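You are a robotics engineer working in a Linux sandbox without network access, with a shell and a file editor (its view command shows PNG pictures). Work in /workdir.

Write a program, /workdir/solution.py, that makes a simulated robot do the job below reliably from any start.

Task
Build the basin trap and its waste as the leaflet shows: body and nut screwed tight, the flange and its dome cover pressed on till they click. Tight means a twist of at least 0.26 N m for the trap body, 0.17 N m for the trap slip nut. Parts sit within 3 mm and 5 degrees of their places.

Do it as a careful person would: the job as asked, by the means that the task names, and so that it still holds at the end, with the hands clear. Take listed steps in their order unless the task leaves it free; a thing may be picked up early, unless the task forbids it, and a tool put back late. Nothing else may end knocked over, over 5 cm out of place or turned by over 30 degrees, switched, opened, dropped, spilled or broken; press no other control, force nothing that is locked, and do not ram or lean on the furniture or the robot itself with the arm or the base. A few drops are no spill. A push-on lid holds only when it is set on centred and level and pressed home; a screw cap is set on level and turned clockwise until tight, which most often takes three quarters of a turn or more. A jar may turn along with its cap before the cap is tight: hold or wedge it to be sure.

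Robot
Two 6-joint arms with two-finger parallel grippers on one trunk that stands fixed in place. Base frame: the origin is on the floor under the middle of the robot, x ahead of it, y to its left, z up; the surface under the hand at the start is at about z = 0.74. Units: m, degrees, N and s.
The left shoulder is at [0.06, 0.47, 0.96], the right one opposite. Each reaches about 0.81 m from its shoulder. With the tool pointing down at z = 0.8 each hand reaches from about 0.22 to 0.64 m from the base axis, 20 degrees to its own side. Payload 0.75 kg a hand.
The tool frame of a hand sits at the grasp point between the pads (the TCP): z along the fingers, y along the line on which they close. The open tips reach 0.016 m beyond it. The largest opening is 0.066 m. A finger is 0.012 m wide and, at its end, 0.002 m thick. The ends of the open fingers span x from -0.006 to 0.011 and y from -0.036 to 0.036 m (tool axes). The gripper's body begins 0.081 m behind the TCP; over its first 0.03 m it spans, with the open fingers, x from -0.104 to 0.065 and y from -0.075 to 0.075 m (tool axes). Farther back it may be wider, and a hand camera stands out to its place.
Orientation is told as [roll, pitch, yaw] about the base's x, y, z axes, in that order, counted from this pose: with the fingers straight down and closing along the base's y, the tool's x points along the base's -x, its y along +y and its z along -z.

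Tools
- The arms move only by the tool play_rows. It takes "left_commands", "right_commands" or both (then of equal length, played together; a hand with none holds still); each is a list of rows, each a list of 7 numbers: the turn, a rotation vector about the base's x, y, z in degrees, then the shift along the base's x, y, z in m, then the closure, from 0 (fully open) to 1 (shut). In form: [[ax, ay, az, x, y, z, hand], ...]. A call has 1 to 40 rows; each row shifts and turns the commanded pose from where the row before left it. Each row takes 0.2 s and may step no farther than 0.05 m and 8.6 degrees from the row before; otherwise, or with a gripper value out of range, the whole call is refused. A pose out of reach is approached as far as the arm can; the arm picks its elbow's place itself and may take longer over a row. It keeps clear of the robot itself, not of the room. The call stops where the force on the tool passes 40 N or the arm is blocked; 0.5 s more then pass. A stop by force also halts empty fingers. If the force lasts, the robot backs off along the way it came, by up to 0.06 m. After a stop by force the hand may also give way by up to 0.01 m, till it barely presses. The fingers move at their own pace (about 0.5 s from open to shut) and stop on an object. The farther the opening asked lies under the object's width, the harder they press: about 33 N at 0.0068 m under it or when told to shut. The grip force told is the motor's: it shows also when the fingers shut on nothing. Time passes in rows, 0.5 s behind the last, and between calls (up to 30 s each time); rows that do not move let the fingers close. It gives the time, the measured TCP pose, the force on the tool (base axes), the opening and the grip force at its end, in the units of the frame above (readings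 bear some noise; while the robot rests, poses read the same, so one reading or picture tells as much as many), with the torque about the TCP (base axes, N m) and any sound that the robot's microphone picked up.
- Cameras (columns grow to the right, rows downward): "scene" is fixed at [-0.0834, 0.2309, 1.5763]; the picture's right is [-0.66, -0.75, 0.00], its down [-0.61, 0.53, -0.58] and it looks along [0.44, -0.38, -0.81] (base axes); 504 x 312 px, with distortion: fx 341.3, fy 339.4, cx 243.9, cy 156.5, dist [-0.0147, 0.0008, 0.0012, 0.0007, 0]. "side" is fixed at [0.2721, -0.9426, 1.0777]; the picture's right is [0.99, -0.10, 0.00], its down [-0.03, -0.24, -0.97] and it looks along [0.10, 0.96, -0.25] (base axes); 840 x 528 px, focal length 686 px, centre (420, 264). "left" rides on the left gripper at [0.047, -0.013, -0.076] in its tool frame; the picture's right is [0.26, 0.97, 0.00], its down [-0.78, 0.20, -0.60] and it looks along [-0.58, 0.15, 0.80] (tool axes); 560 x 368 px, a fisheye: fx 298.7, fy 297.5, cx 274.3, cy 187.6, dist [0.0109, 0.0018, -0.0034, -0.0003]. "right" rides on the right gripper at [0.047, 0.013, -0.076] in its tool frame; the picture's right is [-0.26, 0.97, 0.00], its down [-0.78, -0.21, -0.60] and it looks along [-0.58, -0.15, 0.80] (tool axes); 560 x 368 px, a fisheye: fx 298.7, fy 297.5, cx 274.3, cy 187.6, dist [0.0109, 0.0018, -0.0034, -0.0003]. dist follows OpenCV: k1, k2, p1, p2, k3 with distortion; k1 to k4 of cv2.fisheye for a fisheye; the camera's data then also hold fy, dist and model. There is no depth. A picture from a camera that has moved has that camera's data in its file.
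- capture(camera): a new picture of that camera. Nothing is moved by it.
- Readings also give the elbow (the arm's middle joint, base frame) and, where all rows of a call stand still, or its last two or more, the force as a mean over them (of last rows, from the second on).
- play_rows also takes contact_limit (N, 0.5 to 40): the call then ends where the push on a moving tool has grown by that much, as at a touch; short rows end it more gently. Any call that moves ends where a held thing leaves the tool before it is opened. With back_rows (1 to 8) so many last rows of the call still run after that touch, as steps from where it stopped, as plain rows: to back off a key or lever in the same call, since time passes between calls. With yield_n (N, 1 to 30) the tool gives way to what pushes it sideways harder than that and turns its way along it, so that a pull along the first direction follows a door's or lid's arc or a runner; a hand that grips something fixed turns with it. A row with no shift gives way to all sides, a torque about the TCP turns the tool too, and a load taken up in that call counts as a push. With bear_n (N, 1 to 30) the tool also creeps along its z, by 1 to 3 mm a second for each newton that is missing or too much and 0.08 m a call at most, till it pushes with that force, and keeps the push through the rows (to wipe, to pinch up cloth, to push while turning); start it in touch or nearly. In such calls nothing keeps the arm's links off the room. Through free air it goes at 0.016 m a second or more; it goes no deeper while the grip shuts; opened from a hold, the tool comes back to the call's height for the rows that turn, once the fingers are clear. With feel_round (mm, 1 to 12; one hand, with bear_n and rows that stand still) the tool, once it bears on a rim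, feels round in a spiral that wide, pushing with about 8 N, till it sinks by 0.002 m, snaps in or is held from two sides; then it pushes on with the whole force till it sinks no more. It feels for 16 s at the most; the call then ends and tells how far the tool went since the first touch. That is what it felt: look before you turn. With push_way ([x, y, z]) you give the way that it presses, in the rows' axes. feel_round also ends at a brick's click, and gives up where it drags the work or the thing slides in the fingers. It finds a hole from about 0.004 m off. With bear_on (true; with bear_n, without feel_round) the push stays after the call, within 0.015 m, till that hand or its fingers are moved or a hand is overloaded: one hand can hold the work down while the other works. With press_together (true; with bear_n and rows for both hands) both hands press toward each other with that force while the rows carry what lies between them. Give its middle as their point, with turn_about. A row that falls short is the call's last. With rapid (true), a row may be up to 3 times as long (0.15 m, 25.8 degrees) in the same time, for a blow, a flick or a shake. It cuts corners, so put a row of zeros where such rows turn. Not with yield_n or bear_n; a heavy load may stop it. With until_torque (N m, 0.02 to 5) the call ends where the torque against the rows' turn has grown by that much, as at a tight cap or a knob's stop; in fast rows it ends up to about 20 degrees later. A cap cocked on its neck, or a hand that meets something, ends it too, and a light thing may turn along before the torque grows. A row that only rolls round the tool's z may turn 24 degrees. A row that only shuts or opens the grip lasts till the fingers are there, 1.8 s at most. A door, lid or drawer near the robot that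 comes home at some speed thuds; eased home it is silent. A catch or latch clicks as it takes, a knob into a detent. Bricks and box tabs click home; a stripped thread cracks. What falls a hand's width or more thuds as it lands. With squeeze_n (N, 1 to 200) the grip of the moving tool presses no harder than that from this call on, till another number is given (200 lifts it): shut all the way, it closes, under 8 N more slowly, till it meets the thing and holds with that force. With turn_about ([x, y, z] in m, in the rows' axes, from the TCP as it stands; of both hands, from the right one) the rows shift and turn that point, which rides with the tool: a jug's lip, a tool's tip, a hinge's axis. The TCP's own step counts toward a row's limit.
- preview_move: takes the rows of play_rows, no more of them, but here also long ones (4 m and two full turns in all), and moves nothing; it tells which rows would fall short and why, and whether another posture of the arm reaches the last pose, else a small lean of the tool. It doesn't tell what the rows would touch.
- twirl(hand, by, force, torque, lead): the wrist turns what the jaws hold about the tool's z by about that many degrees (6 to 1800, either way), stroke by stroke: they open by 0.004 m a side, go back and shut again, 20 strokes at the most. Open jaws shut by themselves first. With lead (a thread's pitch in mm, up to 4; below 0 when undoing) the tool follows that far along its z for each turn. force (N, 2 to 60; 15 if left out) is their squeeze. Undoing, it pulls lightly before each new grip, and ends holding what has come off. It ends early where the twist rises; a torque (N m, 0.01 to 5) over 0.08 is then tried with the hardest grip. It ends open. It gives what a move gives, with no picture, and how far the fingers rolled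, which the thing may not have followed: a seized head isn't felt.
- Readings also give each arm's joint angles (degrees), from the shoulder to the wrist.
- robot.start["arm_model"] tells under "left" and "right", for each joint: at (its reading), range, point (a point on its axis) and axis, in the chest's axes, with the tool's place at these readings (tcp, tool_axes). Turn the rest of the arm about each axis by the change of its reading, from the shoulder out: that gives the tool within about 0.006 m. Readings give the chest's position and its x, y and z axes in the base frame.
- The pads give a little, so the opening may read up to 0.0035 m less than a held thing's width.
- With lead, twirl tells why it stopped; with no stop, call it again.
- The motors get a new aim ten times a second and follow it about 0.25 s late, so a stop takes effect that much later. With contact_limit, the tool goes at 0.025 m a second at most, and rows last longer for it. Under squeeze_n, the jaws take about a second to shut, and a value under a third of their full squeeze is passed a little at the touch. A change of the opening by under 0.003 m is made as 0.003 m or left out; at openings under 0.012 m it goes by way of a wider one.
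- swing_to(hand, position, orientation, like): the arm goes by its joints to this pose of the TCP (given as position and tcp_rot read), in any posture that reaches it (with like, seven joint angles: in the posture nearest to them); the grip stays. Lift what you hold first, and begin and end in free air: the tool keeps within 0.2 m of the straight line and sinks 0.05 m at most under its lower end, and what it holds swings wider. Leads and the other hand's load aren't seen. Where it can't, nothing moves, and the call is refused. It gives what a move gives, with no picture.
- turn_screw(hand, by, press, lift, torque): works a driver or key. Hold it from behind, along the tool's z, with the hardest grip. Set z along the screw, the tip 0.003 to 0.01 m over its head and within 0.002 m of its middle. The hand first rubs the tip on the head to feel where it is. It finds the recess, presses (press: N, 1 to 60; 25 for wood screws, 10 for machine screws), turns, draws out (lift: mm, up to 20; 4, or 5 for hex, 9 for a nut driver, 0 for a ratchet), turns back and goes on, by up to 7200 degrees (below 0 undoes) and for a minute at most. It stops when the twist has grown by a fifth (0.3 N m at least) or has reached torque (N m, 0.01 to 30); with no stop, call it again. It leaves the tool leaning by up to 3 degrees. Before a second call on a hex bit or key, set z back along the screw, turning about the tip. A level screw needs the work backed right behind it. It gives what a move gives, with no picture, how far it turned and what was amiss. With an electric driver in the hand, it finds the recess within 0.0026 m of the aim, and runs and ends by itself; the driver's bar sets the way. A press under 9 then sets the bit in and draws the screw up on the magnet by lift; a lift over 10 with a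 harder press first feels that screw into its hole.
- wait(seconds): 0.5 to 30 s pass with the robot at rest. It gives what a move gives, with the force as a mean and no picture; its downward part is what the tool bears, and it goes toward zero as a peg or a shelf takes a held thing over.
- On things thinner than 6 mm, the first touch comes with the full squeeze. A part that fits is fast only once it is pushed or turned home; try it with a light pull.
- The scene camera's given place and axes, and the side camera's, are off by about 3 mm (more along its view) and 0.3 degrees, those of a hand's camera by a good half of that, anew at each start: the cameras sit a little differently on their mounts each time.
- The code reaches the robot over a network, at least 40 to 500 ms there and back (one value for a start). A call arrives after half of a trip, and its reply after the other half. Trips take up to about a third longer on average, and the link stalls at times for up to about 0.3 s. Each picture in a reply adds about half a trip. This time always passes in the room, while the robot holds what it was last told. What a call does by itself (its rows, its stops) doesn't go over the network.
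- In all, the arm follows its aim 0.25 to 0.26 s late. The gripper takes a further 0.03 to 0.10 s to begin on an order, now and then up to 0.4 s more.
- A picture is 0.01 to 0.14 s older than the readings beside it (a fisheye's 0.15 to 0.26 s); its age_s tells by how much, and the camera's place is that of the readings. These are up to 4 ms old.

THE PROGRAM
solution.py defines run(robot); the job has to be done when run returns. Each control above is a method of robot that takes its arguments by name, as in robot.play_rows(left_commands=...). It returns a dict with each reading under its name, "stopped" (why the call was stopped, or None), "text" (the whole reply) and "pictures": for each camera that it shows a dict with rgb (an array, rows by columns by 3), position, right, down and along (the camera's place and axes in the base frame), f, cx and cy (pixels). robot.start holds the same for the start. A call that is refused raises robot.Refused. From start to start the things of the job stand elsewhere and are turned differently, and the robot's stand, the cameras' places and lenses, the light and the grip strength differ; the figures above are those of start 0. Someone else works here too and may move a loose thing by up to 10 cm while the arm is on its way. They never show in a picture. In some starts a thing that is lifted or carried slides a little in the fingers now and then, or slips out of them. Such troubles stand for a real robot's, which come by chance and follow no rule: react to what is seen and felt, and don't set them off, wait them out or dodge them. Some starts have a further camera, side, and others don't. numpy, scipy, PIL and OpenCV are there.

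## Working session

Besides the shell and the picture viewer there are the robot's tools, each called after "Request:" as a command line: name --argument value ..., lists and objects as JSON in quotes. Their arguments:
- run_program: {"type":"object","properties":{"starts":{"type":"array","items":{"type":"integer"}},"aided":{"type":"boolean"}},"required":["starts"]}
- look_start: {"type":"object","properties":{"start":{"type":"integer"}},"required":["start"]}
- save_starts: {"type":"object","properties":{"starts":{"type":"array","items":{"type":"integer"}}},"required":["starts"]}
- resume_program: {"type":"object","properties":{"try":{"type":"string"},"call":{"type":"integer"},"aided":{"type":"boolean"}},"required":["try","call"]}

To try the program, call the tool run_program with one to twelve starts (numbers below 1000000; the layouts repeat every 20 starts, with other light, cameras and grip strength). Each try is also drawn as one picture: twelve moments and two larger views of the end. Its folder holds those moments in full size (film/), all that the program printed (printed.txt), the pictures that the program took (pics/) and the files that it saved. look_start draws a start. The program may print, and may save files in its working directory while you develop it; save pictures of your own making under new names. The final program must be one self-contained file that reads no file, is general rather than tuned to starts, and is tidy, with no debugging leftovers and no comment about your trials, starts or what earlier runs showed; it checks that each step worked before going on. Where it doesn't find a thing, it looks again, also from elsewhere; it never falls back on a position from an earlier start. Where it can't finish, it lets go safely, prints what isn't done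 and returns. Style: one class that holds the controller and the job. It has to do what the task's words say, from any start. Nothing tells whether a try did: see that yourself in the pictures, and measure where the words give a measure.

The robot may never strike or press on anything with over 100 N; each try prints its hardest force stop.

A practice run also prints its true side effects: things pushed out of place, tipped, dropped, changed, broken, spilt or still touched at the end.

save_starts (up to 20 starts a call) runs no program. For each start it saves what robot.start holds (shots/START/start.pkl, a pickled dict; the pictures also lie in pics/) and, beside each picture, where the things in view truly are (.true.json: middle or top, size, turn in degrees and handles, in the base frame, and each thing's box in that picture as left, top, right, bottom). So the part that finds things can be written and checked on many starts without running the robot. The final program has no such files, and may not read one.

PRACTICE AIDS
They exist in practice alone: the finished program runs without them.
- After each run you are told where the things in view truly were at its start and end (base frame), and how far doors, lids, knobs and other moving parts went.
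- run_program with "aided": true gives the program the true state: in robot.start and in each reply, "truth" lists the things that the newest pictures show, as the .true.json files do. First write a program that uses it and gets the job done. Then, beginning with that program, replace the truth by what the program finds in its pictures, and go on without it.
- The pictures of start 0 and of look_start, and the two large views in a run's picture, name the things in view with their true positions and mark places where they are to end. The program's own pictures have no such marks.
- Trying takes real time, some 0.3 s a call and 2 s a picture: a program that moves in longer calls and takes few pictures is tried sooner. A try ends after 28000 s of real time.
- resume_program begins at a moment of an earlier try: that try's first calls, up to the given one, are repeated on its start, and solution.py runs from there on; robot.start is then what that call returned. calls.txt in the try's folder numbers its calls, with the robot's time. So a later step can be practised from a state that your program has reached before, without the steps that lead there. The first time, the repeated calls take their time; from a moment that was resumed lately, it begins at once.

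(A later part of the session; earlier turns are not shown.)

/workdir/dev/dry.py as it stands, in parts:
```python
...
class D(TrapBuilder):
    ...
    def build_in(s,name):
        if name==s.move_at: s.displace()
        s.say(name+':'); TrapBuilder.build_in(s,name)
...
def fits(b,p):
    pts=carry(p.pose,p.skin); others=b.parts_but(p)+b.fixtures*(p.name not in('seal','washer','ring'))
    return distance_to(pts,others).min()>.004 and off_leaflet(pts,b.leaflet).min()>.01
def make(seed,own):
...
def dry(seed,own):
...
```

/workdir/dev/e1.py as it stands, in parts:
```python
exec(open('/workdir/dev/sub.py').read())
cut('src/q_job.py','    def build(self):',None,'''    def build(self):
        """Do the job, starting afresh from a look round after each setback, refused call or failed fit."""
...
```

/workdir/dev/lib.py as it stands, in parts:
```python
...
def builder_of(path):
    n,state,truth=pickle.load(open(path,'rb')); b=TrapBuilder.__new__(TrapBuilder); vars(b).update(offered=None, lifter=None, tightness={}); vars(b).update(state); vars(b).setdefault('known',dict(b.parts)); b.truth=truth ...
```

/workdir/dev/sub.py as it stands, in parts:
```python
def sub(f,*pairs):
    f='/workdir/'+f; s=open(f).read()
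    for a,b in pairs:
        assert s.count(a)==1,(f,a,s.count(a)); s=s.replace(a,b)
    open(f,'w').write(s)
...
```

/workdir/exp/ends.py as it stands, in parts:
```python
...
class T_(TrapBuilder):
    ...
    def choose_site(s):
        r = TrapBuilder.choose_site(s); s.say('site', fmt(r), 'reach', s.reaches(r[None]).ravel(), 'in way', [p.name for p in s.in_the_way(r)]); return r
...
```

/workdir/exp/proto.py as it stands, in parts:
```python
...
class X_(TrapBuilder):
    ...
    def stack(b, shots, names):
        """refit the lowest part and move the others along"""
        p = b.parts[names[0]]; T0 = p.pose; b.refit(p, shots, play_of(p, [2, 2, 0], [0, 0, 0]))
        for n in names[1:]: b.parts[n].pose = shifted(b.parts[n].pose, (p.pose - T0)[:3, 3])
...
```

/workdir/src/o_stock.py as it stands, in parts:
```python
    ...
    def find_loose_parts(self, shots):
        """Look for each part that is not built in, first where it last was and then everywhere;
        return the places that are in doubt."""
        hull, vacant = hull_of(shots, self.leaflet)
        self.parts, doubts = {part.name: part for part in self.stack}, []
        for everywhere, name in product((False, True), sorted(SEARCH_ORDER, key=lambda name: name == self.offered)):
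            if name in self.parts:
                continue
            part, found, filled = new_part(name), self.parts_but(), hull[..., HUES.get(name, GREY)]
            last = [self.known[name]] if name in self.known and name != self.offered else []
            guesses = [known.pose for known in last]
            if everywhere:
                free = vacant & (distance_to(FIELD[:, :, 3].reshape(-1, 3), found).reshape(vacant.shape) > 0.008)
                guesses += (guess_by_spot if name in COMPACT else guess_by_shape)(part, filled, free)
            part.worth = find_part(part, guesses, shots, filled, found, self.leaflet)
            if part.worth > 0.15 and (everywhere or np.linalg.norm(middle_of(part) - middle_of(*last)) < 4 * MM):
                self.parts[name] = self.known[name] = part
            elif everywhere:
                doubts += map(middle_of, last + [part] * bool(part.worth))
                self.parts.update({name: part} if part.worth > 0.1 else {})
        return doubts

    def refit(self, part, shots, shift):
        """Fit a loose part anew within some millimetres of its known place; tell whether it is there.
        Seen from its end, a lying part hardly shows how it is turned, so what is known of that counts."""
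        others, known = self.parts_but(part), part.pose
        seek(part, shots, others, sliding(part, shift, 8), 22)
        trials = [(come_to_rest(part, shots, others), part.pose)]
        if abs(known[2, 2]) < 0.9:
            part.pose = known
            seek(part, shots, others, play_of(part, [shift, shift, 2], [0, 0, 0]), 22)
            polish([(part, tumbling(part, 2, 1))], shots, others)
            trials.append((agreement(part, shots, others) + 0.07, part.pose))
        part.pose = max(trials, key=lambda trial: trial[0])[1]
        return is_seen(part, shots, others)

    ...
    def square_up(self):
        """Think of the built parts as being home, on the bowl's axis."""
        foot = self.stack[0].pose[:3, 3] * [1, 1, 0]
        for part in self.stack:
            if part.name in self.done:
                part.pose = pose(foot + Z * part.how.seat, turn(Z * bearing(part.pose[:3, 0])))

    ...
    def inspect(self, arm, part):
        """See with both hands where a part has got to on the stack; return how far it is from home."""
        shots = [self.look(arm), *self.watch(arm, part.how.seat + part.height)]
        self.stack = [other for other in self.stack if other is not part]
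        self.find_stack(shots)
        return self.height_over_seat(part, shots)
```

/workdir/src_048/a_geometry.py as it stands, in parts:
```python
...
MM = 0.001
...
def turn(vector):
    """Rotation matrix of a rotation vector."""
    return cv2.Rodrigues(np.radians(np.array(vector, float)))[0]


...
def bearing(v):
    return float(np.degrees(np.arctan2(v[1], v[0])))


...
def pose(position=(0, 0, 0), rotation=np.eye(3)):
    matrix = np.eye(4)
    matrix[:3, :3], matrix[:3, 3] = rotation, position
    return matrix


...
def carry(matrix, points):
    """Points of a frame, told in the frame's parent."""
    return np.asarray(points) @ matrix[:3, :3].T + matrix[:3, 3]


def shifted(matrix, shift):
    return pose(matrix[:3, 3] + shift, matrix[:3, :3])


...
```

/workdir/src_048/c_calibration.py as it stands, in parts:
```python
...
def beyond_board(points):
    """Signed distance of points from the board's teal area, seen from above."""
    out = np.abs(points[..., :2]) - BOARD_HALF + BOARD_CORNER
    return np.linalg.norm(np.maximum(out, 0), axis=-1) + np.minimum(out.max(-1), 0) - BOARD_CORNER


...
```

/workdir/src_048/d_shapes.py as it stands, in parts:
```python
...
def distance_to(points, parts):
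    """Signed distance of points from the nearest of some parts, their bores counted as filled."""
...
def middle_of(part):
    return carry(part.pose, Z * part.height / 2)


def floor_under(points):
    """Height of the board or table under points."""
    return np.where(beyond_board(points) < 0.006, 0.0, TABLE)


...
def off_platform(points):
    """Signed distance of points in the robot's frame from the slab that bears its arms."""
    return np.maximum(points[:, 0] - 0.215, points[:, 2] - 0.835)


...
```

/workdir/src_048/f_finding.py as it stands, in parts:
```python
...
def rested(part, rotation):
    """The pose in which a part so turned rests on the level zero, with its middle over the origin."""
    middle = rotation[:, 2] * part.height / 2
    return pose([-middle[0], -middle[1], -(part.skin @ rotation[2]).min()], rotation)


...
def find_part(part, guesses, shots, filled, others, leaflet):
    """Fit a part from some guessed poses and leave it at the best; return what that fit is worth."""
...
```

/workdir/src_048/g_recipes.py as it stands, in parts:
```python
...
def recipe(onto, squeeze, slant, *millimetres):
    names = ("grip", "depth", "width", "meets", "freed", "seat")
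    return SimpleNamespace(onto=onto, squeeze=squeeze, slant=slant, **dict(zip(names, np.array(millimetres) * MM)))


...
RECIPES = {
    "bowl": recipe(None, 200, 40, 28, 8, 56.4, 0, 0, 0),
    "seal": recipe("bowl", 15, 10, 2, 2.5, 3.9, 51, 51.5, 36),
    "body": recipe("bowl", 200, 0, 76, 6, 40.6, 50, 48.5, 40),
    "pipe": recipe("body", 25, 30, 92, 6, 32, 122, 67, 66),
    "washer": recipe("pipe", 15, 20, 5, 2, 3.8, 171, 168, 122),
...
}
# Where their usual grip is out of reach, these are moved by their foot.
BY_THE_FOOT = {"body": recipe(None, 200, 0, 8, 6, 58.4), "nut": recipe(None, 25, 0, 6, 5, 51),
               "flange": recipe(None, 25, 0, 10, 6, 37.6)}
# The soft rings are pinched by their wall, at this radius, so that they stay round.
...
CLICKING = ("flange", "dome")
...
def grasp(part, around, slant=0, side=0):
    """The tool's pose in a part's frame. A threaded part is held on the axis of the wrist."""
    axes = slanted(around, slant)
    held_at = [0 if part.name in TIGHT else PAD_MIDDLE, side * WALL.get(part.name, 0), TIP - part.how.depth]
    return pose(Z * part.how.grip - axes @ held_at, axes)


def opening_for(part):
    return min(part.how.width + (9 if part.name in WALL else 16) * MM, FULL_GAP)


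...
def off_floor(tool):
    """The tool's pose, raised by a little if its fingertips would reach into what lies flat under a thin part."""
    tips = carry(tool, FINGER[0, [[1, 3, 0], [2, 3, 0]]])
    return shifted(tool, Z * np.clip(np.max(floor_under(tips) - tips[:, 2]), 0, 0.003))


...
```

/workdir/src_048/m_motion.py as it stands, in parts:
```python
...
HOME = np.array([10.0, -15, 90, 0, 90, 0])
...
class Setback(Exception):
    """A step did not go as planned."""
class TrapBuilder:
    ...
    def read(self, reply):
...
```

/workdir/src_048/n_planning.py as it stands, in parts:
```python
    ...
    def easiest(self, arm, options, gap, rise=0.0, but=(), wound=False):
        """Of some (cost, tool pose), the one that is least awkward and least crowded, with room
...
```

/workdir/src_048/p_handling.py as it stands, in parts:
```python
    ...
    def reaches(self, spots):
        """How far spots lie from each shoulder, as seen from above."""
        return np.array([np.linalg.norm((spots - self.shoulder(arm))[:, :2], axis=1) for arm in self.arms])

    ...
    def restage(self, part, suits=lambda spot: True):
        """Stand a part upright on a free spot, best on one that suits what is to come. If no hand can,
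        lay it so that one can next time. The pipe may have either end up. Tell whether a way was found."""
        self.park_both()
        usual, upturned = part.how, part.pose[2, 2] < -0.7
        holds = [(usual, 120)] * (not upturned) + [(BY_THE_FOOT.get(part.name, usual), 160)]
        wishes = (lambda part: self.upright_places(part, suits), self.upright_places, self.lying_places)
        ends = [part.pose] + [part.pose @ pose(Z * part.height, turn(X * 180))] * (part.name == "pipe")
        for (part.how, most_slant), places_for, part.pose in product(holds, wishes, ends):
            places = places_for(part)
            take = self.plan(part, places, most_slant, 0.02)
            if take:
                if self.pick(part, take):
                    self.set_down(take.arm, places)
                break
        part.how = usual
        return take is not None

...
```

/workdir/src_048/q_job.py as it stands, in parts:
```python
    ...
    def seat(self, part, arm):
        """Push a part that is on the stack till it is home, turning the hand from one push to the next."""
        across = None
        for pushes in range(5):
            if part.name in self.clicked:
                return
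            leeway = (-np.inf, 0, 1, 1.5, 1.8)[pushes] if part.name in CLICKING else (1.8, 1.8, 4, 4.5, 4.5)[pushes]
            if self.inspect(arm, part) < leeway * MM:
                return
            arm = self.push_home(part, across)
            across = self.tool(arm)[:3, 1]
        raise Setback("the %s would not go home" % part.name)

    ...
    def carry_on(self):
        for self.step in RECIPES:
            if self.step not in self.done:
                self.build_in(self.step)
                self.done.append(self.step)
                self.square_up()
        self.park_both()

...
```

View /workdir/v/a.png

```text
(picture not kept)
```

```bash
cd /workdir && cat dev/sub.py && cat src/c_calibration.py | sed -n 1,40p && cat dev/dry.py
```

```text
def sub(f,*pairs):
    f='/workdir/'+f; s=open(f).read()
    for a,b in pairs:
        assert s.count(a)==1,(f,a,s.count(a)); s=s.replace(a,b)
    open(f,'w').write(s)
def cut(f,a,b,new):
    f='/workdir/'+f; s=open(f).read(); i=s.index(a); j=s.index(b,i) if b else len(s); open(f,'w').write(s[:i]+new+s[j:])


# ------------------------------------------------------------------ calibration

BOARD_HALF, BOARD_CORNER, BOARD_RIM = np.array([0.156, 0.2615]), 0.009, 0.004
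# Heights of the table and of the rails on which the rings lie.
TABLE, RAILS = -0.008, 0.007

# An arm's errors: six joint zeros, the shift and tilt of its base, the shift and turn of its
# camera, and the pixels by which that camera's blur moves the board's outline.
ERROR_SPREAD = np.r_[3, 0.7, 0.7, 2.5, 2.5, 2.5, 0.04, 0.04, 0.008, 0.4, 0.4, [2 * MM] * 3, [0.3] * 3, 0.4]
JOINT_PLAY = np.full(6, 0.05)


def base_pose(hand, errors):
    return turned(pose(errors[6:9]), turn([*errors[9:11], 0]), SHOULDER[hand] + errors[6:9])


def true_tool(hand, errors, q):
    return base_pose(hand, errors) @ forward(hand, q + errors[:6])


def true_camera(arm, errors, q):
    return true_tool(arm.name, errors, q) @ nudged(arm.mount, errors[11:17])


def beyond_board(points):
    """Signed distance of points from the board's teal area, seen from above."""
    out = np.abs(points[..., :2]) - BOARD_HALF + BOARD_CORNER
    return np.linalg.norm(np.maximum(out, 0), axis=-1) + np.minimum(out.max(-1), 0) - BOARD_CORNER


def outline_misfit(arm, shot, errors, play):
    """Pixels by which a shot's outline misses the board, and their slopes for the errors."""
    shot.camera = true_camera(arm, errors, shot.q + play)
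    shot.tool = true_tool(arm.name, errors, shot.q + play)
    on, outside = on_level(shot.camera, shot.outline)
    pixel = np.maximum(abs(beyond_board(outside) - beyond_board(on)), 0.7 * MM * shot.camera[2, 3] / 0.3)
    miss, by_camera = slopes(lambda step: beyond_board(on_level(nudged(shot.camera, step), shot.outline[0])) / pixel,
                             np.zeros(6), [1e-5] * 3 + [1e-3] * 3)
"""planning-only whole job: python dev/dry.py seed0 seed1 [own]"""
exec(open('/workdir/dev/lib.py').read())
import traceback,copy
CK={}
for f in sorted(glob.glob('/workdir/runs/*/ck_01_bowl.pkl')): CK[int(f.split('start')[1].split('/')[0])%20]=f
def seek(*a,**k): return .2
def polish(*a,**k): return .2
class D(TrapBuilder):
    def say(s,*a): s.log.append(' '.join(map(str,a)))
    def sync(s):
        for a in s.arms:
            if a.held: a.held.pose=s.tool(a)@a.hold
    def steer(s,arm,path,free=True,push=None): arm.q=arm.aim=np.array(path[-1]); s.sync()
    def swing(s,arm,q): arm.q=arm.aim=np.array(q); s.sync()
    def play(s,arm,aims,**k): pass
    def ease(s,arm): pass
    def set_grip(s,arm,gap,squeeze=200): arm.gap=gap
    def close_on(s,arm,part): arm.gap=part.how.width
    def look(s,arm): return SimpleNamespace(tool=s.tool(arm))
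    def refit(s,part,shots,shift): return True
    def check_hold(s,arm,shot):
        if not getattr(arm,'noisy',None) is arm.source:
            arm.noisy=arm.source; r=s.rng; w=arm.held.name in WALL
            T=s.tool(arm); c=carry(T,Z*TIP); P_=shifted(turned(arm.held.pose,turn(T[:3,:3]@(r.normal(0,1,3)*[1.5 if w else .4,1,.3])),c),r.normal(0,.0005,3))
            arm.hold=inverse(T)@P_; s.sync()
    def set_down(s,arm,places):
        part=arm.held; TrapBuilder.set_down(s,arm,places)
        if part.pose[2,2]>.99: part.pose=pose(part.pose[:3,3]*[1,1,0],turn(Z*bearing(part.pose[:3,0])))
        else: part.pose=shifted(part.pose,Z*.0015)
        s.say('set',part.name,'%.0f'%angle(part.pose[:3,2],Z),(part.pose[:2,3]*1e3).round())
    def find_stack(s,*a): return .2
    def search_stack(s,*a): pass
    def sight(s,arm): pass
    def dip(s,arm,point,target,depth): s.go(arm,shifted(s.tool(arm),target-Z*depth-carry(s.tool(arm),point)))
    def lower(s,arm,goal,most,until=None): s.go(arm,goal)
    def height_over_seat(s,part,shots):
        s.stack=[p for p in s.stack if p is not part]+[part]; return part.pose[2,3]-part.how.seat
    def inspect(s,arm,part):
        if part.name in('ring','nut') and part.pose[2,3]>part.how.seat+.012: part.pose=pose(s.on_axis(part.how.seat+(.009 if part.name=='nut' else .01)))
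        if not s.watch(arm,part.how.seat+part.height): s.say('NOVIEW',part.name)
        return s.height_over_seat(part,0)
    def push_home(s,part,across=None):
        arm=TrapBuilder.push_home(s,part,across); s.pushes=getattr(s,'pushes',0)+1
        part.pose=pose(s.on_axis(part.how.seat+(.003 if across is None else 0)))
        if across is not None and part.name in CLICKING: s.clicked.add(part.name)
        return arm
    def wind(s,arm,part): return True
    def take_stock(s,*a):
        s.stack=[p for p in s.stack if p.name in s.done]
        if s.offered and s.offered not in s.done and s.stack and distance_to(s.parts[s.offered].pose[None,:3,3],s.stack)[0]<0: s.stack.append(s.parts[s.offered])
        s.look_round(lambda side:[(np.array([x,side*y,0]),side*sw) for x,y,sw in OVERVIEW[:1]])
    def build_in(s,name):
        if name==s.move_at: s.displace()
        s.say(name+':'); TrapBuilder.build_in(s,name)
    def displace(s):
        s.move_at=None; p=s.parts[s.step]; T=p.pose
        for _ in range(50):
            d=s.rng.uniform(.03,.1)*circle(360)[s.rng.integers(360)]; p.pose=shifted(T,d)
            m=middle_of(p); 
            if beyond_board(m)<-.03 and beyond_board(middle_of(P(p.name,T)))<-.03 and fits(s,p): s.say('(moved',p.name,(m*1e3).round(),')'); return
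        p.pose=T
def fits(b,p):
    pts=carry(p.pose,p.skin); others=b.parts_but(p)+b.fixtures*(p.name not in('seal','washer','ring'))
    return distance_to(pts,others).min()>.004 and off_leaflet(pts,b.leaflet).min()>.01
def make(seed,own):
    r=np.random.default_rng(seed); ls=sorted(CK); a=ls[seed%len(ls)]
    b=builder_of(CK[a]); b.__class__=D; b.rng=r; b.log=[]; b.move_at=None; desc='L%d'%a
    for arm in b.arms: arm.q=arm.aim=HOME.copy(); arm.gap=.066; arm.rows=0
    if not own:
        for name in ('bowl','body','pipe','nut','flange','basket','dome'):
            T=b.parts[name].pose
            for _ in range(6):
                o=builder_of(CK[ls[r.integers(len(ls))]]).parts[name]; m=middle_of(o)
                free=beyond_board(m)<-.05
                b.parts[name].pose=turned(o.pose,turn(Z*r.uniform(-180,180)*(free and abs(o.pose[2,2])<.3)),m)
                if fits(b,b.parts[name]): break
            else: b.parts[name].pose=T
        if r.random()<.5: b.move_at=['bowl','body','pipe','nut','flange','basket','dome'][r.integers(7)]
    return b,desc
def dry(seed,own):
    b,desc=make(seed,own); t=time.time(); fails=[]
    for k in range(4):
        try:
            if k: b.free_hands(); b.take_stock()
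            b.carry_on(); break
        except Exception as e:
            fails.append('%s: %s %s'%(b.step,e,[f.name for f in traceback.extract_tb(e.__traceback__)][-5:])); b.say('SETBACK')
    print(seed,desc,'OK' if len(b.done)==10 else 'FAIL','t%d'%(time.time()-t),'reach',b.reaches(b.site[None]).ravel() if b.site is not None else '',' '.join(b.log),*['\n     '+f for f in fails],flush=True)
    return b
if __name__=='__main__' and len(sys.argv)>2 and sys.argv[0].endswith('dry.py'):
    for seed in range(int(sys.argv[1]),int(sys.argv[2])): dry(seed,len(sys.argv)>3)
```

```bash
cd /workdir && cat dev/t232b.py dev/sights.py dev/replay.py; ls -la /tmp/*.pkl
```

```text
exec(open('/workdir/dev/replay.py').read())
S,V=pickle.load(open('/tmp/s232.pkl','rb')); b=TrapBuilder.__new__(TrapBuilder); vars(b).update(V)
B=inverse(pose([.394,-.14,.748],turn(Z*(-90+90)))); c=carry(B,[.283,-.069,.748]); print(c)
b.done=['bowl','seal','body','pipe']; b.step='washer'
b.stack=[new_part(n,pose(c*[1,1,0]+Z*RECIPES[n].seat,turn(Z*-40))) for n in b.done]; b.parts={p.name:p for p in b.stack}
b.search_stack([S[640],S[642],S[662]],1,.006); print('stack',b.stack[0].pose[:3,3])
arm=b.arms[0]; part=b.parts['washer']=arm.held=new_part('washer'); arm.gap=.003
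for s in S.values():
    if s.n in (658,663,667,683): s.gap=.003; prepare(s)
best=None
for sl,side in product((-20,-10,0,10,20),(-1,1)):
    arm.hold=inverse(grasp(part,0,sl,side)); part.pose=S[658].tool@arm.hold; b.check_hold(arm,S[658]); a=agreement(part,[S[658]],[]); print(sl,side,'%.2f'%a,angle(inverse(arm.hold)[:3,2],-Z))
    if best is None or a>best[0]: best=(a,arm.hold)
arm.hold=best[1]; ims=[]
for r,l in ((663,664),(667,668),(683,684)):
    prepare(S[l],S[r].tool,.003)
    queue=[S[r],S[l]]; b.look=lambda arm:queue.pop(0); arm.q=S[r].q; b.tool=lambda arm,q=None:S[r].tool
    cam=S[l].camera.copy(); b.sight(arm); p=part
    print(r,'off',((p.pose[:2,3]-b.on_axis(p.pose[2,3])[:2])*1e3).round(1),'z %.1f'%(p.pose[2,3]*1e3),'tilt',np.degrees(p.pose[:2,2]).round(1),'base tilt',np.degrees(b.parts['pipe'].pose[:2,2]).round(1),'agree %.2f %.2f'%tuple(agreement(p,[s],b.stack) for s in (S[r],S[l])),'stack',(b.stack[0].pose[:2,3]*1e3).round(1),'camshift',((S[l].camera-cam)[:3,3]*1e3).round(1), 'stack agree %.2f %.2f'%tuple(agreement(joined(b.stack),[s],[p]) for s in (S[r],S[l])))
    ims+=[overlay(S[r],[p,*b.stack],carry(p.pose,Z*.0),180,600),overlay(S[l],[p,*b.stack],carry(p.pose,Z*.0),120,600)]
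print('watcher along',S[l].camera[:3,2], 'pos',S[l].camera[:3,3]-p.pose[:3,3],'holder cam', S[r].camera[:3,3]-p.pose[:3,3])
save(ims[0::2]+ims[1::2],3)
"""re-run sight() on stored pairs, with disturbed cameras"""
exec(open('/workdir/dev/lib.py').read())
import copy
ORDER=list(RECIPES)
def pairs(path):
    D=pickle.load(open(path+'/shots.pkl','rb')); out=[]
    for a,c in zip(D,D[1:]):
        n=a['tag']
        if n in RECIPES and n!='bowl' and c['n']==a['n']+1 and a['hand']!=c['hand'] and a['gap']<RECIPES[n].width+.003 and n in a.get('drawn',{}):
            if np.linalg.norm((a['drawn'][n]-a['drawn']['bowl'])[:2,3])<.008: out.append((a,c))
    return out
def shot_of(d,other):
    sh=SimpleNamespace(**d); sh.image=cv2.GaussianBlur(cv2.imdecode(sh.image,1).astype(np.float32),(0,0),.7)
    prepare(sh,other['tool'],other['gap']); return sh
def align(shot,part,others,least):
    known=part.pose
    if seek(part,[shot],others,play_of(part,[3.5,3.5,0],[0,0,0],shot.camera[:3,:3]),12)>least: shot.camera=shifted(shot.camera,(known-part.pose)[:3,3])
    part.pose=known
def run_sight(a,c,A,C,variant,rng):
    n=a['tag']; b=TrapBuilder.__new__(TrapBuilder); b.step=n; b.done=ORDER[:ORDER.index(n)]
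    b.parts={k:P(k,T) for k,T in a['drawn'].items()}; b.stack=[b.parts[k] for k in b.done]; part=b.parts[n]
    ref=part.pose[:2,3]-b.on_axis(part.pose[2,3])[:2]; z=part.pose[2,3]
    e=rng.normal(0,1.5*MM,3)*[1,1,.5]; A,C=copy.copy(A),copy.copy(C); C.camera=shifted(C.camera,e)
    move_along(b.stack,shifted(b.stack[0].pose,e*[1,1,0]*rng.uniform(0,1)))
    arm=SimpleNamespace(held=part,gap=a['gap'],hold=inverse(A.tool)@turned(part.pose,turn(A.tool[:3,1]*rng.normal(0,1.5)),carry(A.tool,Z*.01)))
    b.arms=[arm,SimpleNamespace()]; q=[A,C]; b.look=lambda arm:q.pop(0); b.tool=lambda arm:A.tool
    if variant:
        sq=b.square_up
        def square_up(): sq(); align(C,part,b.parts_but(part),variant)
        b.square_up=square_up
    try: b.sight(arm)
    except Setback: return None
    off=part.pose[:2,3]-b.on_axis(part.pose[2,3])[:2]
    return off,ref,z
if __name__=='__main__':
    res=[]
    for path in sorted(glob.glob('/workdir/runs/04[126]_*'))[int(sys.argv[1])::2]:
        try: PP=pairs(path)
        except Exception as e: continue
        for a,c in PP:
            A,C=shot_of(a,c),shot_of(c,a)
            r=[run_sight(a,c,A,C,v,np.random.default_rng(a['n'])) for v in (0,.08,.13)]
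            res.append((path[-11:],a['tag'],a['n'],r))
        pickle.dump(res,open('/tmp/sights%s.pkl'%sys.argv[1],'wb'))
"""shots of a final-build run, from its saved pictures"""
exec(open('/workdir/dev/lib.py').read())
import json
class R(TrapBuilder):
    def steer(s,arm,path,*a,**k): arm.q=path[-1]
    def swing(s,arm,q): arm.q=q
    def snap(s,arm):
        f=s.files[arm.name].pop(0); d=json.load(open(f[:-3]+'json')); cam=pose(d['position'],Rotation.from_matrix(np.column_stack([d[k] for k in('right','down','along')])).as_matrix())
        arm.q=backward(arm.name,cam@inverse(arm.mount),HOME); d['rgb']=cv2.imread(f)[...,::-1]
        s.robot.capture=lambda camera:dict(text='',pictures={camera:d}); sh=TrapBuilder.snap(s,arm); sh.n=int(f.split('/')[-1].split('_')[0]); return sh
    def between_calls(s,a,b):
        s.files={h:sorted([f for f in glob.glob(s.dir+'/pics/*_%s.png'%h) if a<=int(f.split('/')[-1].split('_')[0])<=b],key=lambda f:int(f.split('/')[-1].split('_')[0])) for h in HANDS}
    def shots(s,a,b):
        s.between_calls(a,b); out=[]
        for arm in s.arms:
            while s.files[arm.name]: out.append(s.look(arm))
            arm.q=HOME
        return out
def replayed(run,start):
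    b=R(SimpleNamespace(start=pickle.load(open('/workdir/shots/%d/start.pkl'%start,'rb')))); b.dir=rundir(run,start)
    b.between_calls(1,1e9); b.first=b.survey(); b.leaflet=find_leaflet(b.first); return b
-rw-r--r-- 1 agent agent 381543327 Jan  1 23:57 /tmp/pairs.pkl
-rw-r--r-- 1 agent agent 552332696 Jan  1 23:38 /tmp/s205.pkl
-rw-r--r-- 1 agent agent 259417864 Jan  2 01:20 /tmp/s232.pkl
-rw-r--r-- 1 agent agent    103201 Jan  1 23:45 /tmp/sights0.pkl
-rw-r--r-- 1 agent agent    127524 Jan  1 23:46 /tmp/sights1.pkl
```

```bash
cd /workdir && python - <<'EOF'
exec(open('dev/sub.py').read())
sub('src/o_stock.py',
('''            part.worth = find_part(part, guesses, shots, filled, found, self.leaflet)
''','''            part.worth = find_part(part, guesses, shots, filled, found, self.leaflet)
            if name == "pipe":
                self.tell_ends(part, self.known.get(name))
'''),
('''    def refit(self, part, shots, shift):
''','''    def tell_ends(self, pipe, last):
        """The pipe's ends look alike, but the flange clicks only onto its top. If it lay before, it points as it
        did. If it has toppled, its foot is nearer to where it last was, or to a ledge that it can have tipped off."""
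        def doubt(place):
            foot = place[:3, 3] * [1, 1, 0]
            ledge = 0.02 + min(abs(beyond_board(foot)), distance_to(foot[None], self.fixtures)[0])
            if last:
                ledge = min(ledge, np.linalg.norm((place - last.pose)[:2, 3])) - 0.2 * place[:3, 2] @ last.pose[:3, 2]
            return ledge - place[2, 2]

        pipe.pose = min(pipe.pose, pipe.pose @ pose(Z * pipe.height, turn(X * 180)), key=doubt)

    def refit(self, part, shots, shift):
'''))
sub('src/p_handling.py',
('''        lay it so that one can next time. The pipe may have either end up. Tell whether a way was found."""''',
 '''        lay it so that one can next time. Tell whether a way was found."""'''),
('''        ends = [part.pose] + [part.pose @ pose(Z * part.height, turn(X * 180))] * (part.name == "pipe")
        for (part.how, most_slant), places_for, part.pose in product(holds, wishes, ends):
''','''        for (part.how, most_slant), places_for in product(holds, wishes):
'''))
sub('src/g_recipes.py',
('''BY_THE_FOOT = {"body": recipe(None, 200, 0, 8, 6, 58.4), "nut": recipe(None, 25, 0, 6, 5, 51),
               "flange": recipe(None, 25, 0, 10, 6, 37.6)}''',
'''BY_THE_FOOT = {"body": recipe(None, 200, 0, 8, 6, 58.4), "pipe": recipe(None, 25, 0, 40, 6, 32),
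               "nut": recipe(None, 25, 0, 6, 5, 51), "flange": recipe(None, 25, 0, 10, 6, 37.6)}'''))
sub('src/q_job.py',
('''        """Push a part that is on the stack till it is home, turning the hand from one push to the next."""
        across = None
        for pushes in range(5):
            if part.name in self.clicked:
                return
            leeway = (-np.inf, 0, 1, 1.5, 1.8)[pushes] if part.name in CLICKING else (1.8, 1.8, 4, 4.5, 4.5)[pushes]
            if self.inspect(arm, part) < leeway * MM:
                return
''','''        """Push a part that is on the stack till it is home, or has clicked if it is to,
        turning the hand from one push to the next."""
        across = None
        for leeway in (1.8, 1.8, 4, 4.5, 4.5):
            if part.name in self.clicked or (self.inspect(arm, part) < leeway * MM and part.name not in CLICKING):
                return
'''),
('''        raise Setback("the %s would not go home" % part.name)''','''        raise Setback("the %s would not %s" % (part.name, "click" if part.name in CLICKING else "go home"))'''))
EOF
cat > dev/t_pipe.py <<'EOF'
import sys; A=sys.argv[1:]; sys.argv=['x']
exec(open('/workdir/dev/dry.py').read())
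def base():
    b=builder_of('/workdir/runs/054_start9/ck_stock.pkl'); b.__class__=D; b.rng=np.random.default_rng(0); b.log=[]; b.move_at=None
    for arm in b.arms: arm.q=arm.aim=HOME.copy(); arm.gap=.066; arm.rows=0
    return b
b=base(); p=b.parts['pipe']; b.tell_ends(p,None); print(p.pose)
b.carry_on(); print(' '.join(b.log))
EOF
OMP_NUM_THREADS=1 python dev/t_pipe.py
```

```text
[[ 0.36  0.01  0.93  0.17]
 [-0.93  0.    0.36  0.27]
 [ 0.   -1.    0.01  0.01]
 [ 0.    0.    0.    1.  ]]
bowl: set bowl 0 [-112.   60.] seal: body: set body 0 [ -64. -144.] pipe: set pipe 0 [ 68. 228.] washer: ring: nut: flange: basket: dome:
```

```bash
cd /workdir && cat > dev/t_pipe2.py <<'EOF'
import sys; A=sys.argv[1:]; sys.argv=['x']
exec(open('/workdir/dev/dry.py').read())
name=A[2]; tip=eval(A[3])
for seed in range(int(A[0]),int(A[1])):
    b,desc=make(seed,True); r=b.rng; p=b.parts[name]; b.site=b.choose_site()
    k=list(RECIPES).index(name); b.done=list(RECIPES)[:k]; b.step=name; b.stack=[b.parts[n] for n in b.done]; b.stack[0].pose=pose(b.site); b.square_up()
    m0=middle_of(p)*[1,1,0]
    for _ in range(500):
        spot=(m0 if seed%2 else b.site)+r.uniform(-.1,.1,3)*[1,1,0]
        p.pose=shifted(rested(p,turn(Z*r.uniform(0,360))@tip),spot+Z*floor_under(spot))
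        ends=beyond_board(carry(p.pose,p.skin))
        if fits(b,p) and (ends.max()<0 or ends.min()>.006) and b.off_platform(carry(p.pose,p.skin)).min()>.005: break
    at=(middle_of(p)*1e3).round(); ax=bearing(p.pose[:3,2]); t=time.time()
    try: b.build_in(name); ok='OK'
    except Exception as e: ok='FAIL %s'%e
    print(seed,desc,ok,at,'axis %.0f'%ax,'t%d'%(time.time()-t),' '.join(b.log),flush=True)
EOF
(OMP_NUM_THREADS=1 timeout 560 python dev/t_pipe2.py 0 20 pipe "turn(X*90)" > /tmp/p0.txt 2>&1 &); OMP_NUM_THREADS=1 timeout 560 python dev/t_pipe2.py 20 40 pipe "turn(X*90)" > /tmp/p1.txt 2>&1; sleep 10; cat /tmp/p0.txt /tmp/p1.txt
```

```text
0 L0 OK [-41. -33.  16.] axis -27 t4 pipe: set pipe 0 [-124. -228.]
1 L1 OK [ 86. -21.  16.] axis 57 t70 pipe: set pipe 90 [  27. -186.] set pipe 0 [ -52. -228.]
2 L2 OK [-58.  53.  16.] axis -19 t3 pipe: set pipe 0 [ -64. -216.]
3 L3 OK [ 48. 319.   8.] axis 23 t3 pipe: set pipe 0 [-124. -216.]
4 L4 OK [ -23. -106.   16.] axis -61 t3 pipe: set pipe 0 [-124.   36.]
5 L5 OK [ 95. 116.  16.] axis 171 t4 pipe: set pipe 0 [ 20. 132.]
6 L6 OK [-15.  99.  16.] axis 29 t3 pipe: set pipe 0 [-100. -120.]
7 L8 OK [105. 391.   8.] axis -9 t4 pipe: set pipe 0 [ 68. 228.]
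8 L9 OK [-38.  38.  16.] axis 44 t3 pipe: set pipe 0 [ -64. -120.]
9 L10 OK [125. 399.   8.] axis -119 t4 pipe: set pipe 0 [-112. -168.]
10 L11 OK [-21. -94.  16.] axis -36 t4 pipe: set pipe 0 [ -64. -144.]
11 L12 OK [-19. 399.   8.] axis -43 t4 pipe: set pipe 0 [-112.  180.]
12 L13 OK [-33. -12.  16.] axis 105 t4 pipe: set pipe 0 [  8. 156.]
13 L14 OK [216. 324.   8.] axis -157 t3 pipe: set pipe 0 [-124.  180.]
14 L15 OK [-46.  32.  16.] axis -140 t3 pipe: set pipe 0 [ -52. -180.]
15 L16 OK [ 73. 177.  16.] axis -146 t4 pipe: set pipe 0 [-124.   36.]
16 L17 OK [-79. -55.  16.] axis 10 t3 pipe: set pipe 0 [-124. -228.]
17 L18 OK [106. -21.  16.] axis -93 t4 pipe: set pipe 0 [ -76. -228.]
18 L19 OK [-18. -71.  16.] axis 118 t120 pipe: set pipe 90 [-27.  10.] set pipe 0 [-124.   24.]
19 L0 OK [92. 77. 16.] axis -68 t4 pipe: set pipe 0 [-124. -228.]
20 L1 OK [-130.  -74.   16.] axis -95 t3 pipe: set pipe 0 [ -52. -228.]
21 L2 OK [160. 306.   8.] axis -50 t3 pipe: set pipe 0 [ 80. 228.]
22 L3 OK [-66. -51.  16.] axis 136 t89 pipe: set pipe 90 [  89. -188.] set pipe 0 [-124. -216.]
23 L4 OK [-11. 109.  16.] axis 50 t4 pipe: set pipe 0 [-124.   36.]
24 L5 OK [-68. -19.  16.] axis 0 t4 pipe: set pipe 0 [-112.   24.]
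25 L6 OK [ 23. 156.  16.] axis 42 t3 pipe: set pipe 0 [-100. -120.]
26 L8 FAIL found no way to take the pipe [-101.  -17.   16.] axis 33 t392 pipe: set nut 0 [-112. -168.]
```

```bash
cd /workdir && cat > dev/t_pipe3.py <<'EOF'
import sys; A=sys.argv[1:]; sys.argv=['x']
exec(open('/workdir/dev/dry.py').read())
name=A[1]; tip=eval(A[2]); seed=int(A[0])
b,desc=make(seed,True); r=b.rng; p=b.parts[name]; b.site=b.choose_site()
k=list(RECIPES).index(name); b.done=list(RECIPES)[:k]; b.step=name; b.stack=[b.parts[n] for n in b.done]; b.stack[0].pose=pose(b.site); b.square_up()
m0=middle_of(p)*[1,1,0]
for _ in range(500):
    spot=(m0 if seed%2 else b.site)+r.uniform(-.1,.1,3)*[1,1,0]
    p.pose=shifted(rested(p,turn(Z*r.uniform(0,360))@tip),spot+Z*floor_under(spot))
    ends=beyond_board(carry(p.pose,p.skin))
    if fits(b,p) and (ends.max()<0 or ends.min()>.006) and b.off_platform(carry(p.pose,p.skin)).min()>.005: break
print('site',b.site*1e3,'foot',p.pose[:3,3]*1e3,'top',carry(p.pose,Z*p.height)*1e3, 'platform',b.off_platform(carry(p.pose,p.skin)).min(), 'stack dist',distance_to(carry(p.pose,p.skin),b.stack).min(), b.reaches(middle_of(p)[None]))
for q in b.parts.values(): print(q.name,(q.pose[:3,3]*1e3).round())
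for g in (13,26,40,52,66,80,92):
    p.how=recipe(None,25,0,g,6,32)
    print(g,[(a.name,s) for a in b.arms for s in range(-160,161,10) if b.easiest(a,[(0,t) for t in [off_floor(p.pose@grasp(p,ar,s)) for ar in range(0,360,15)] if t[2,2]<-.2],opening_for(p),.02)])
EOF
OMP_NUM_THREADS=1 python dev/t_pipe3.py 26 pipe "turn(X*90)"
```

```text
site [-112.   48.    0.] foot [-145.1   -45.52   16.  ] top [-57.16  11.85  16.  ] platform 0.034593673945895825 stack dist 0.01688157483713049 [[0.58]
 [0.48]]
washer [-10. 226.   7.]
ring [-90. 226.   7.]
body [-112.   48.   40.]
bowl [-112.   48.    0.]
nut [-144.  -91.    0.]
pipe [-145.  -46.   16.]
basket [136. 276.  -4.]
seal [-112.   48.   36.]
flange [  73. -264.    0.]
dome [ -65. -253.    0.]
13 [('left', -90), ('right', -90)]
26 []
40 []
52 []
66 []
80 []
92 []
```

```bash
cd /workdir && python - <<'EOF'
exec(open('dev/sub.py').read())
sub('src/g_recipes.py',
('''# Where their usual grip is out of reach, these are moved by their foot.
BY_THE_FOOT = {"body": recipe(None, 200, 0, 8, 6, 58.4), "pipe": recipe(None, 25, 0, 40, 6, 32),
               "nut": recipe(None, 25, 0, 6, 5, 51), "flange": recipe(None, 25, 0, 10, 6, 37.6)}''',
'''# Where their usual grip is out of reach, these are moved by a lower one.
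LOW_GRIPS = {"body": [recipe(None, 200, 0, 8, 6, 58.4)], "pipe": [recipe(None, 25, 0, at, 6, 32) for at in (45, 13)],
             "nut": [recipe(None, 25, 0, 6, 5, 51)], "flange": [recipe(None, 25, 0, 10, 6, 37.6)]}'''))
sub('src/p_handling.py',
('''[(BY_THE_FOOT.get(part.name, usual), 160)]''','''[(how, 160) for how in LOW_GRIPS.get(part.name, [usual])]'''))
EOF
grep -rn BY_THE_FOOT src dev exp | head; (OMP_NUM_THREADS=1 timeout 570 python dev/t_pipe2.py 26 27 pipe "turn(X*90)" > /tmp/p0.txt 2>&1 &); OMP_NUM_THREADS=1 timeout 560 python dev/t232b.py; cat /tmp/p0.txt
```

```text
dev/t_ck2.py:7:for how in (p.how,BY_THE_FOOT['flange']):
[-0.11  0.07  0.  ]
stack [-0.11  0.07  0.  ]
-20 -1 0.11 20.35039578841648
-20 1 0.01 20.84300009892062
-10 -1 0.12 10.089395770907466
-10 1 0.03 11.024347032967503
0 -1 0.21 0.29790550957593076
0 1 0.04 0.8506653893077193
10 -1 0.21 10.031037648400318
10 1 0.02 9.035411617548828
20 -1 0.21 20.042767251935558
20 1 0.02 19.1400226772465
663 off [-0.2 -0.9] z 183.7 tilt [2.7 1.4] base tilt [-0.1  0.1] agree 0.20 0.26 stack [-114.7   70.2] camshift [0.1 0.6 0.2] stack agree 0.22 0.20
667 off [-0.9  1.4] z 176.3 tilt [-1.3 -1.5] base tilt [-0.2 -0.3] agree 0.22 0.07 stack [-114.8   70. ] camshift [ 0.1  0.6 -0. ] stack agree 0.21 0.18
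683 off [-0.1  0.4] z 169.2 tilt [-0.9 -1.5] base tilt [-0.4  0.3] agree 0.20 0.15 stack [-114.5   70.1] camshift [0.2 0.8 0.2] stack agree 0.19 0.14
watcher along [-0.79  0.61  0.1 ] pos [ 0.14 -0.09  0.02] holder cam [-0.01 -0.02  0.1 ]
```

View /workdir/v/a.png

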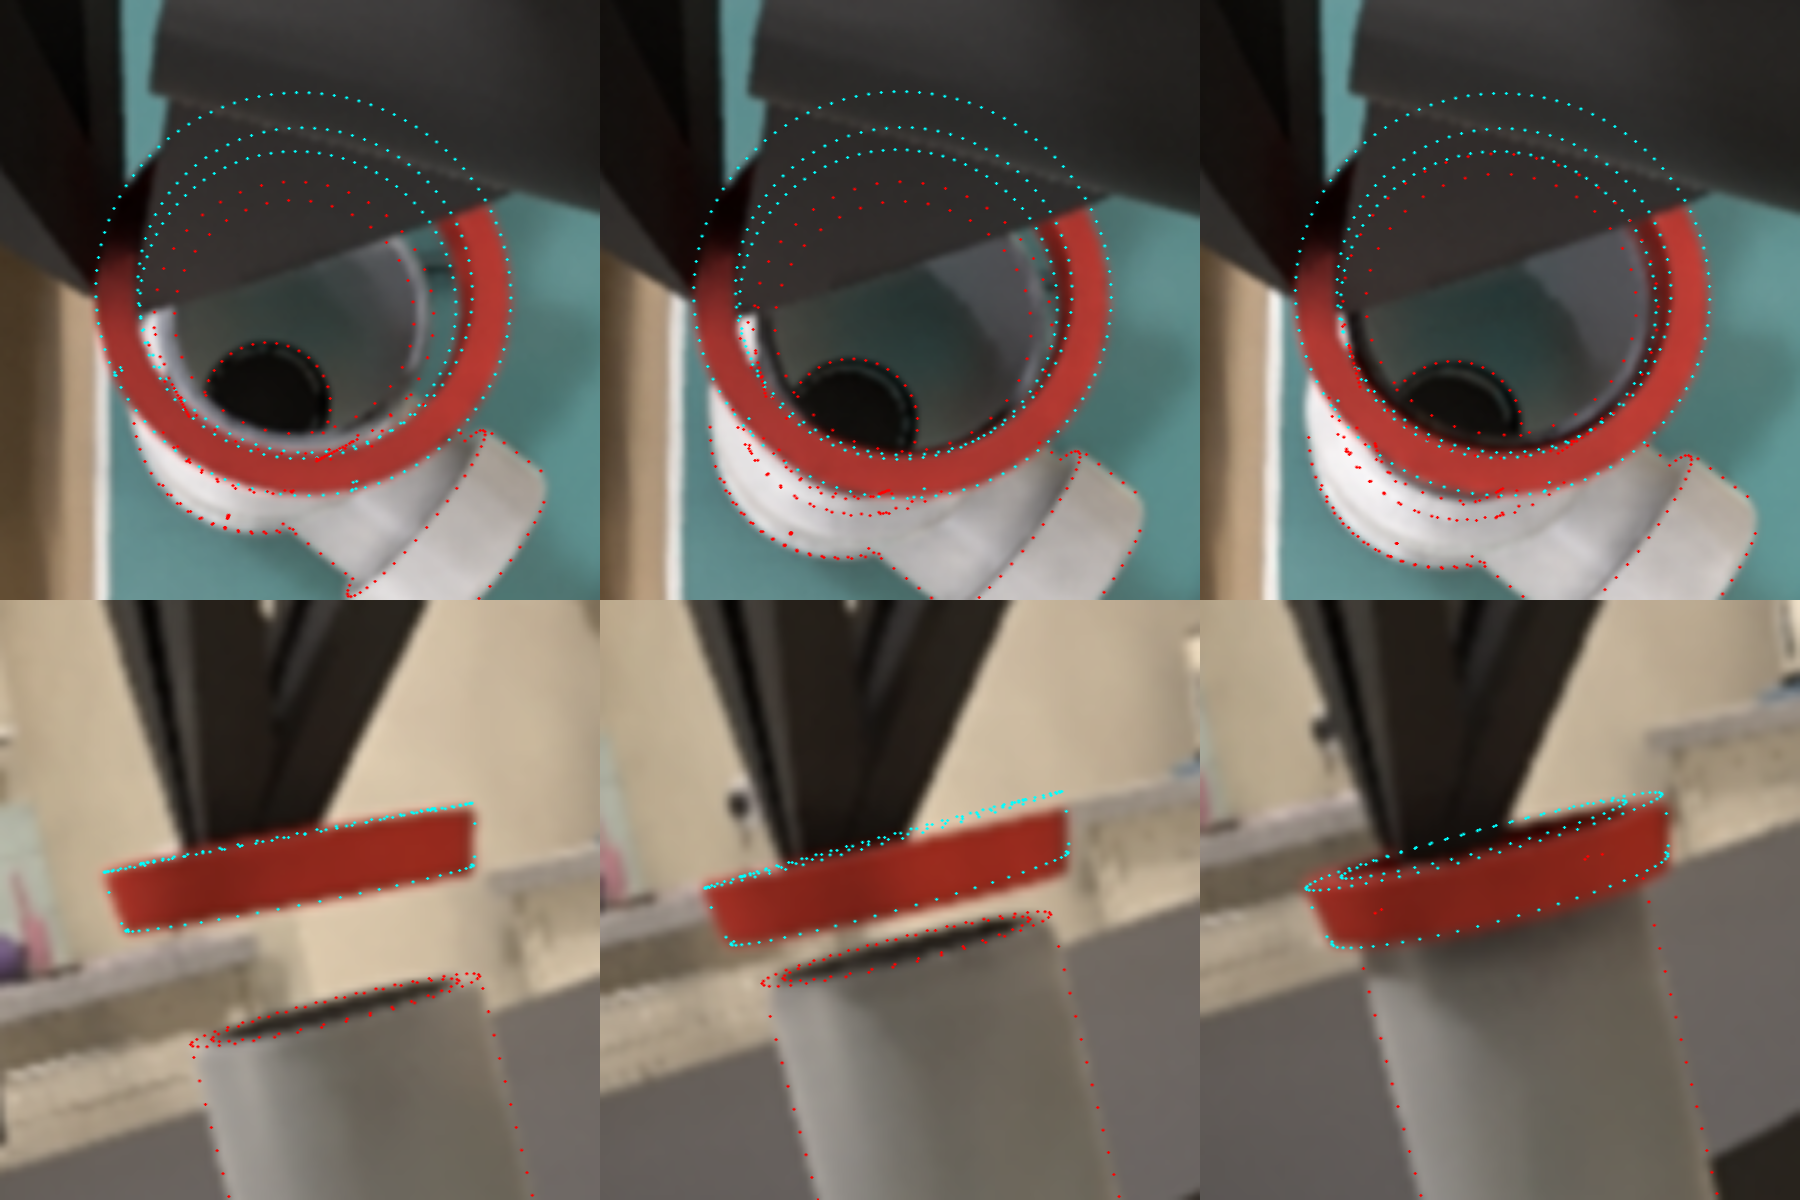

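```bash
cd /workdir && cat dev/sights3.py | head -40; cat /tmp/p0.txt; free -m
```

```text
import sys
A_=sys.argv; sys.argv=sys.argv[:1]
src=open('/workdir/dev/sights.py').read().split("if __name__")[0].replace('1.5*MM,3)','1.5*MM,3)*SCALE').replace('rng.normal(0,1.5))','rng.normal(0,1.5)*SCALE)')
exec(src)
import os
if not os.path.exists('/tmp/pairs.pkl'):
    PP=[]
    for path in sorted(glob.glob('/workdir/runs/04[126]_*')):
        try: PP+=[(path[-11:],a,c) for a,c in pairs(path)]
        except Exception: pass
    pickle.dump(PP,open('/tmp/pairs.pkl','wb'))
PP=[p for p in pickle.load(open('/tmp/pairs.pkl','rb')) if p[1]['tag']=='flange' and 'start100' not in p[0]]
NEW=SHAPES['flange']; OLD=[lathe([(16.3, 18.8, 0, 18), (13.7, 20, 18, 43), (15.9, 29.2, 43, 46)],[(28.4, 45.9), (16, 46), (13.7, 43.2), (29, 43.2), (13.7, 18), (20.2, 18.3), (18.8, 0),(16.3, 0)])]
SH=[(a,c,shot_of(a,c),shot_of(c,a)) for _,a,c in PP if a['drawn']['flange'][2,3]<.167]
for name,SHAPES['flange'] in (('old',OLD),('new',NEW)):
    for SCALE in (0,.6):
        for v in (0,.06):
            R=[run_sight(a,c,A,C,v,np.random.default_rng(a['n'])) for a,c,A,C in SH]; E=np.array([np.linalg.norm(r[0])*1e3 if r else 99 for r in R])
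            print(name,SCALE,v,'median %.2f'%np.median(E),np.round(E,1),flush=True)
print([ (p[0],round(np.linalg.norm((a['drawn']['flange']-a['drawn']['pipe'])[:2,3])*1e3,1)) for p in PP for a in [p[1]] if a['drawn']['flange'][2,3]<.167])
               total        used        free      shared  buff/cache   available
Mem:            3984         431        3228          13         585        3553
Swap:              0           0           0
```

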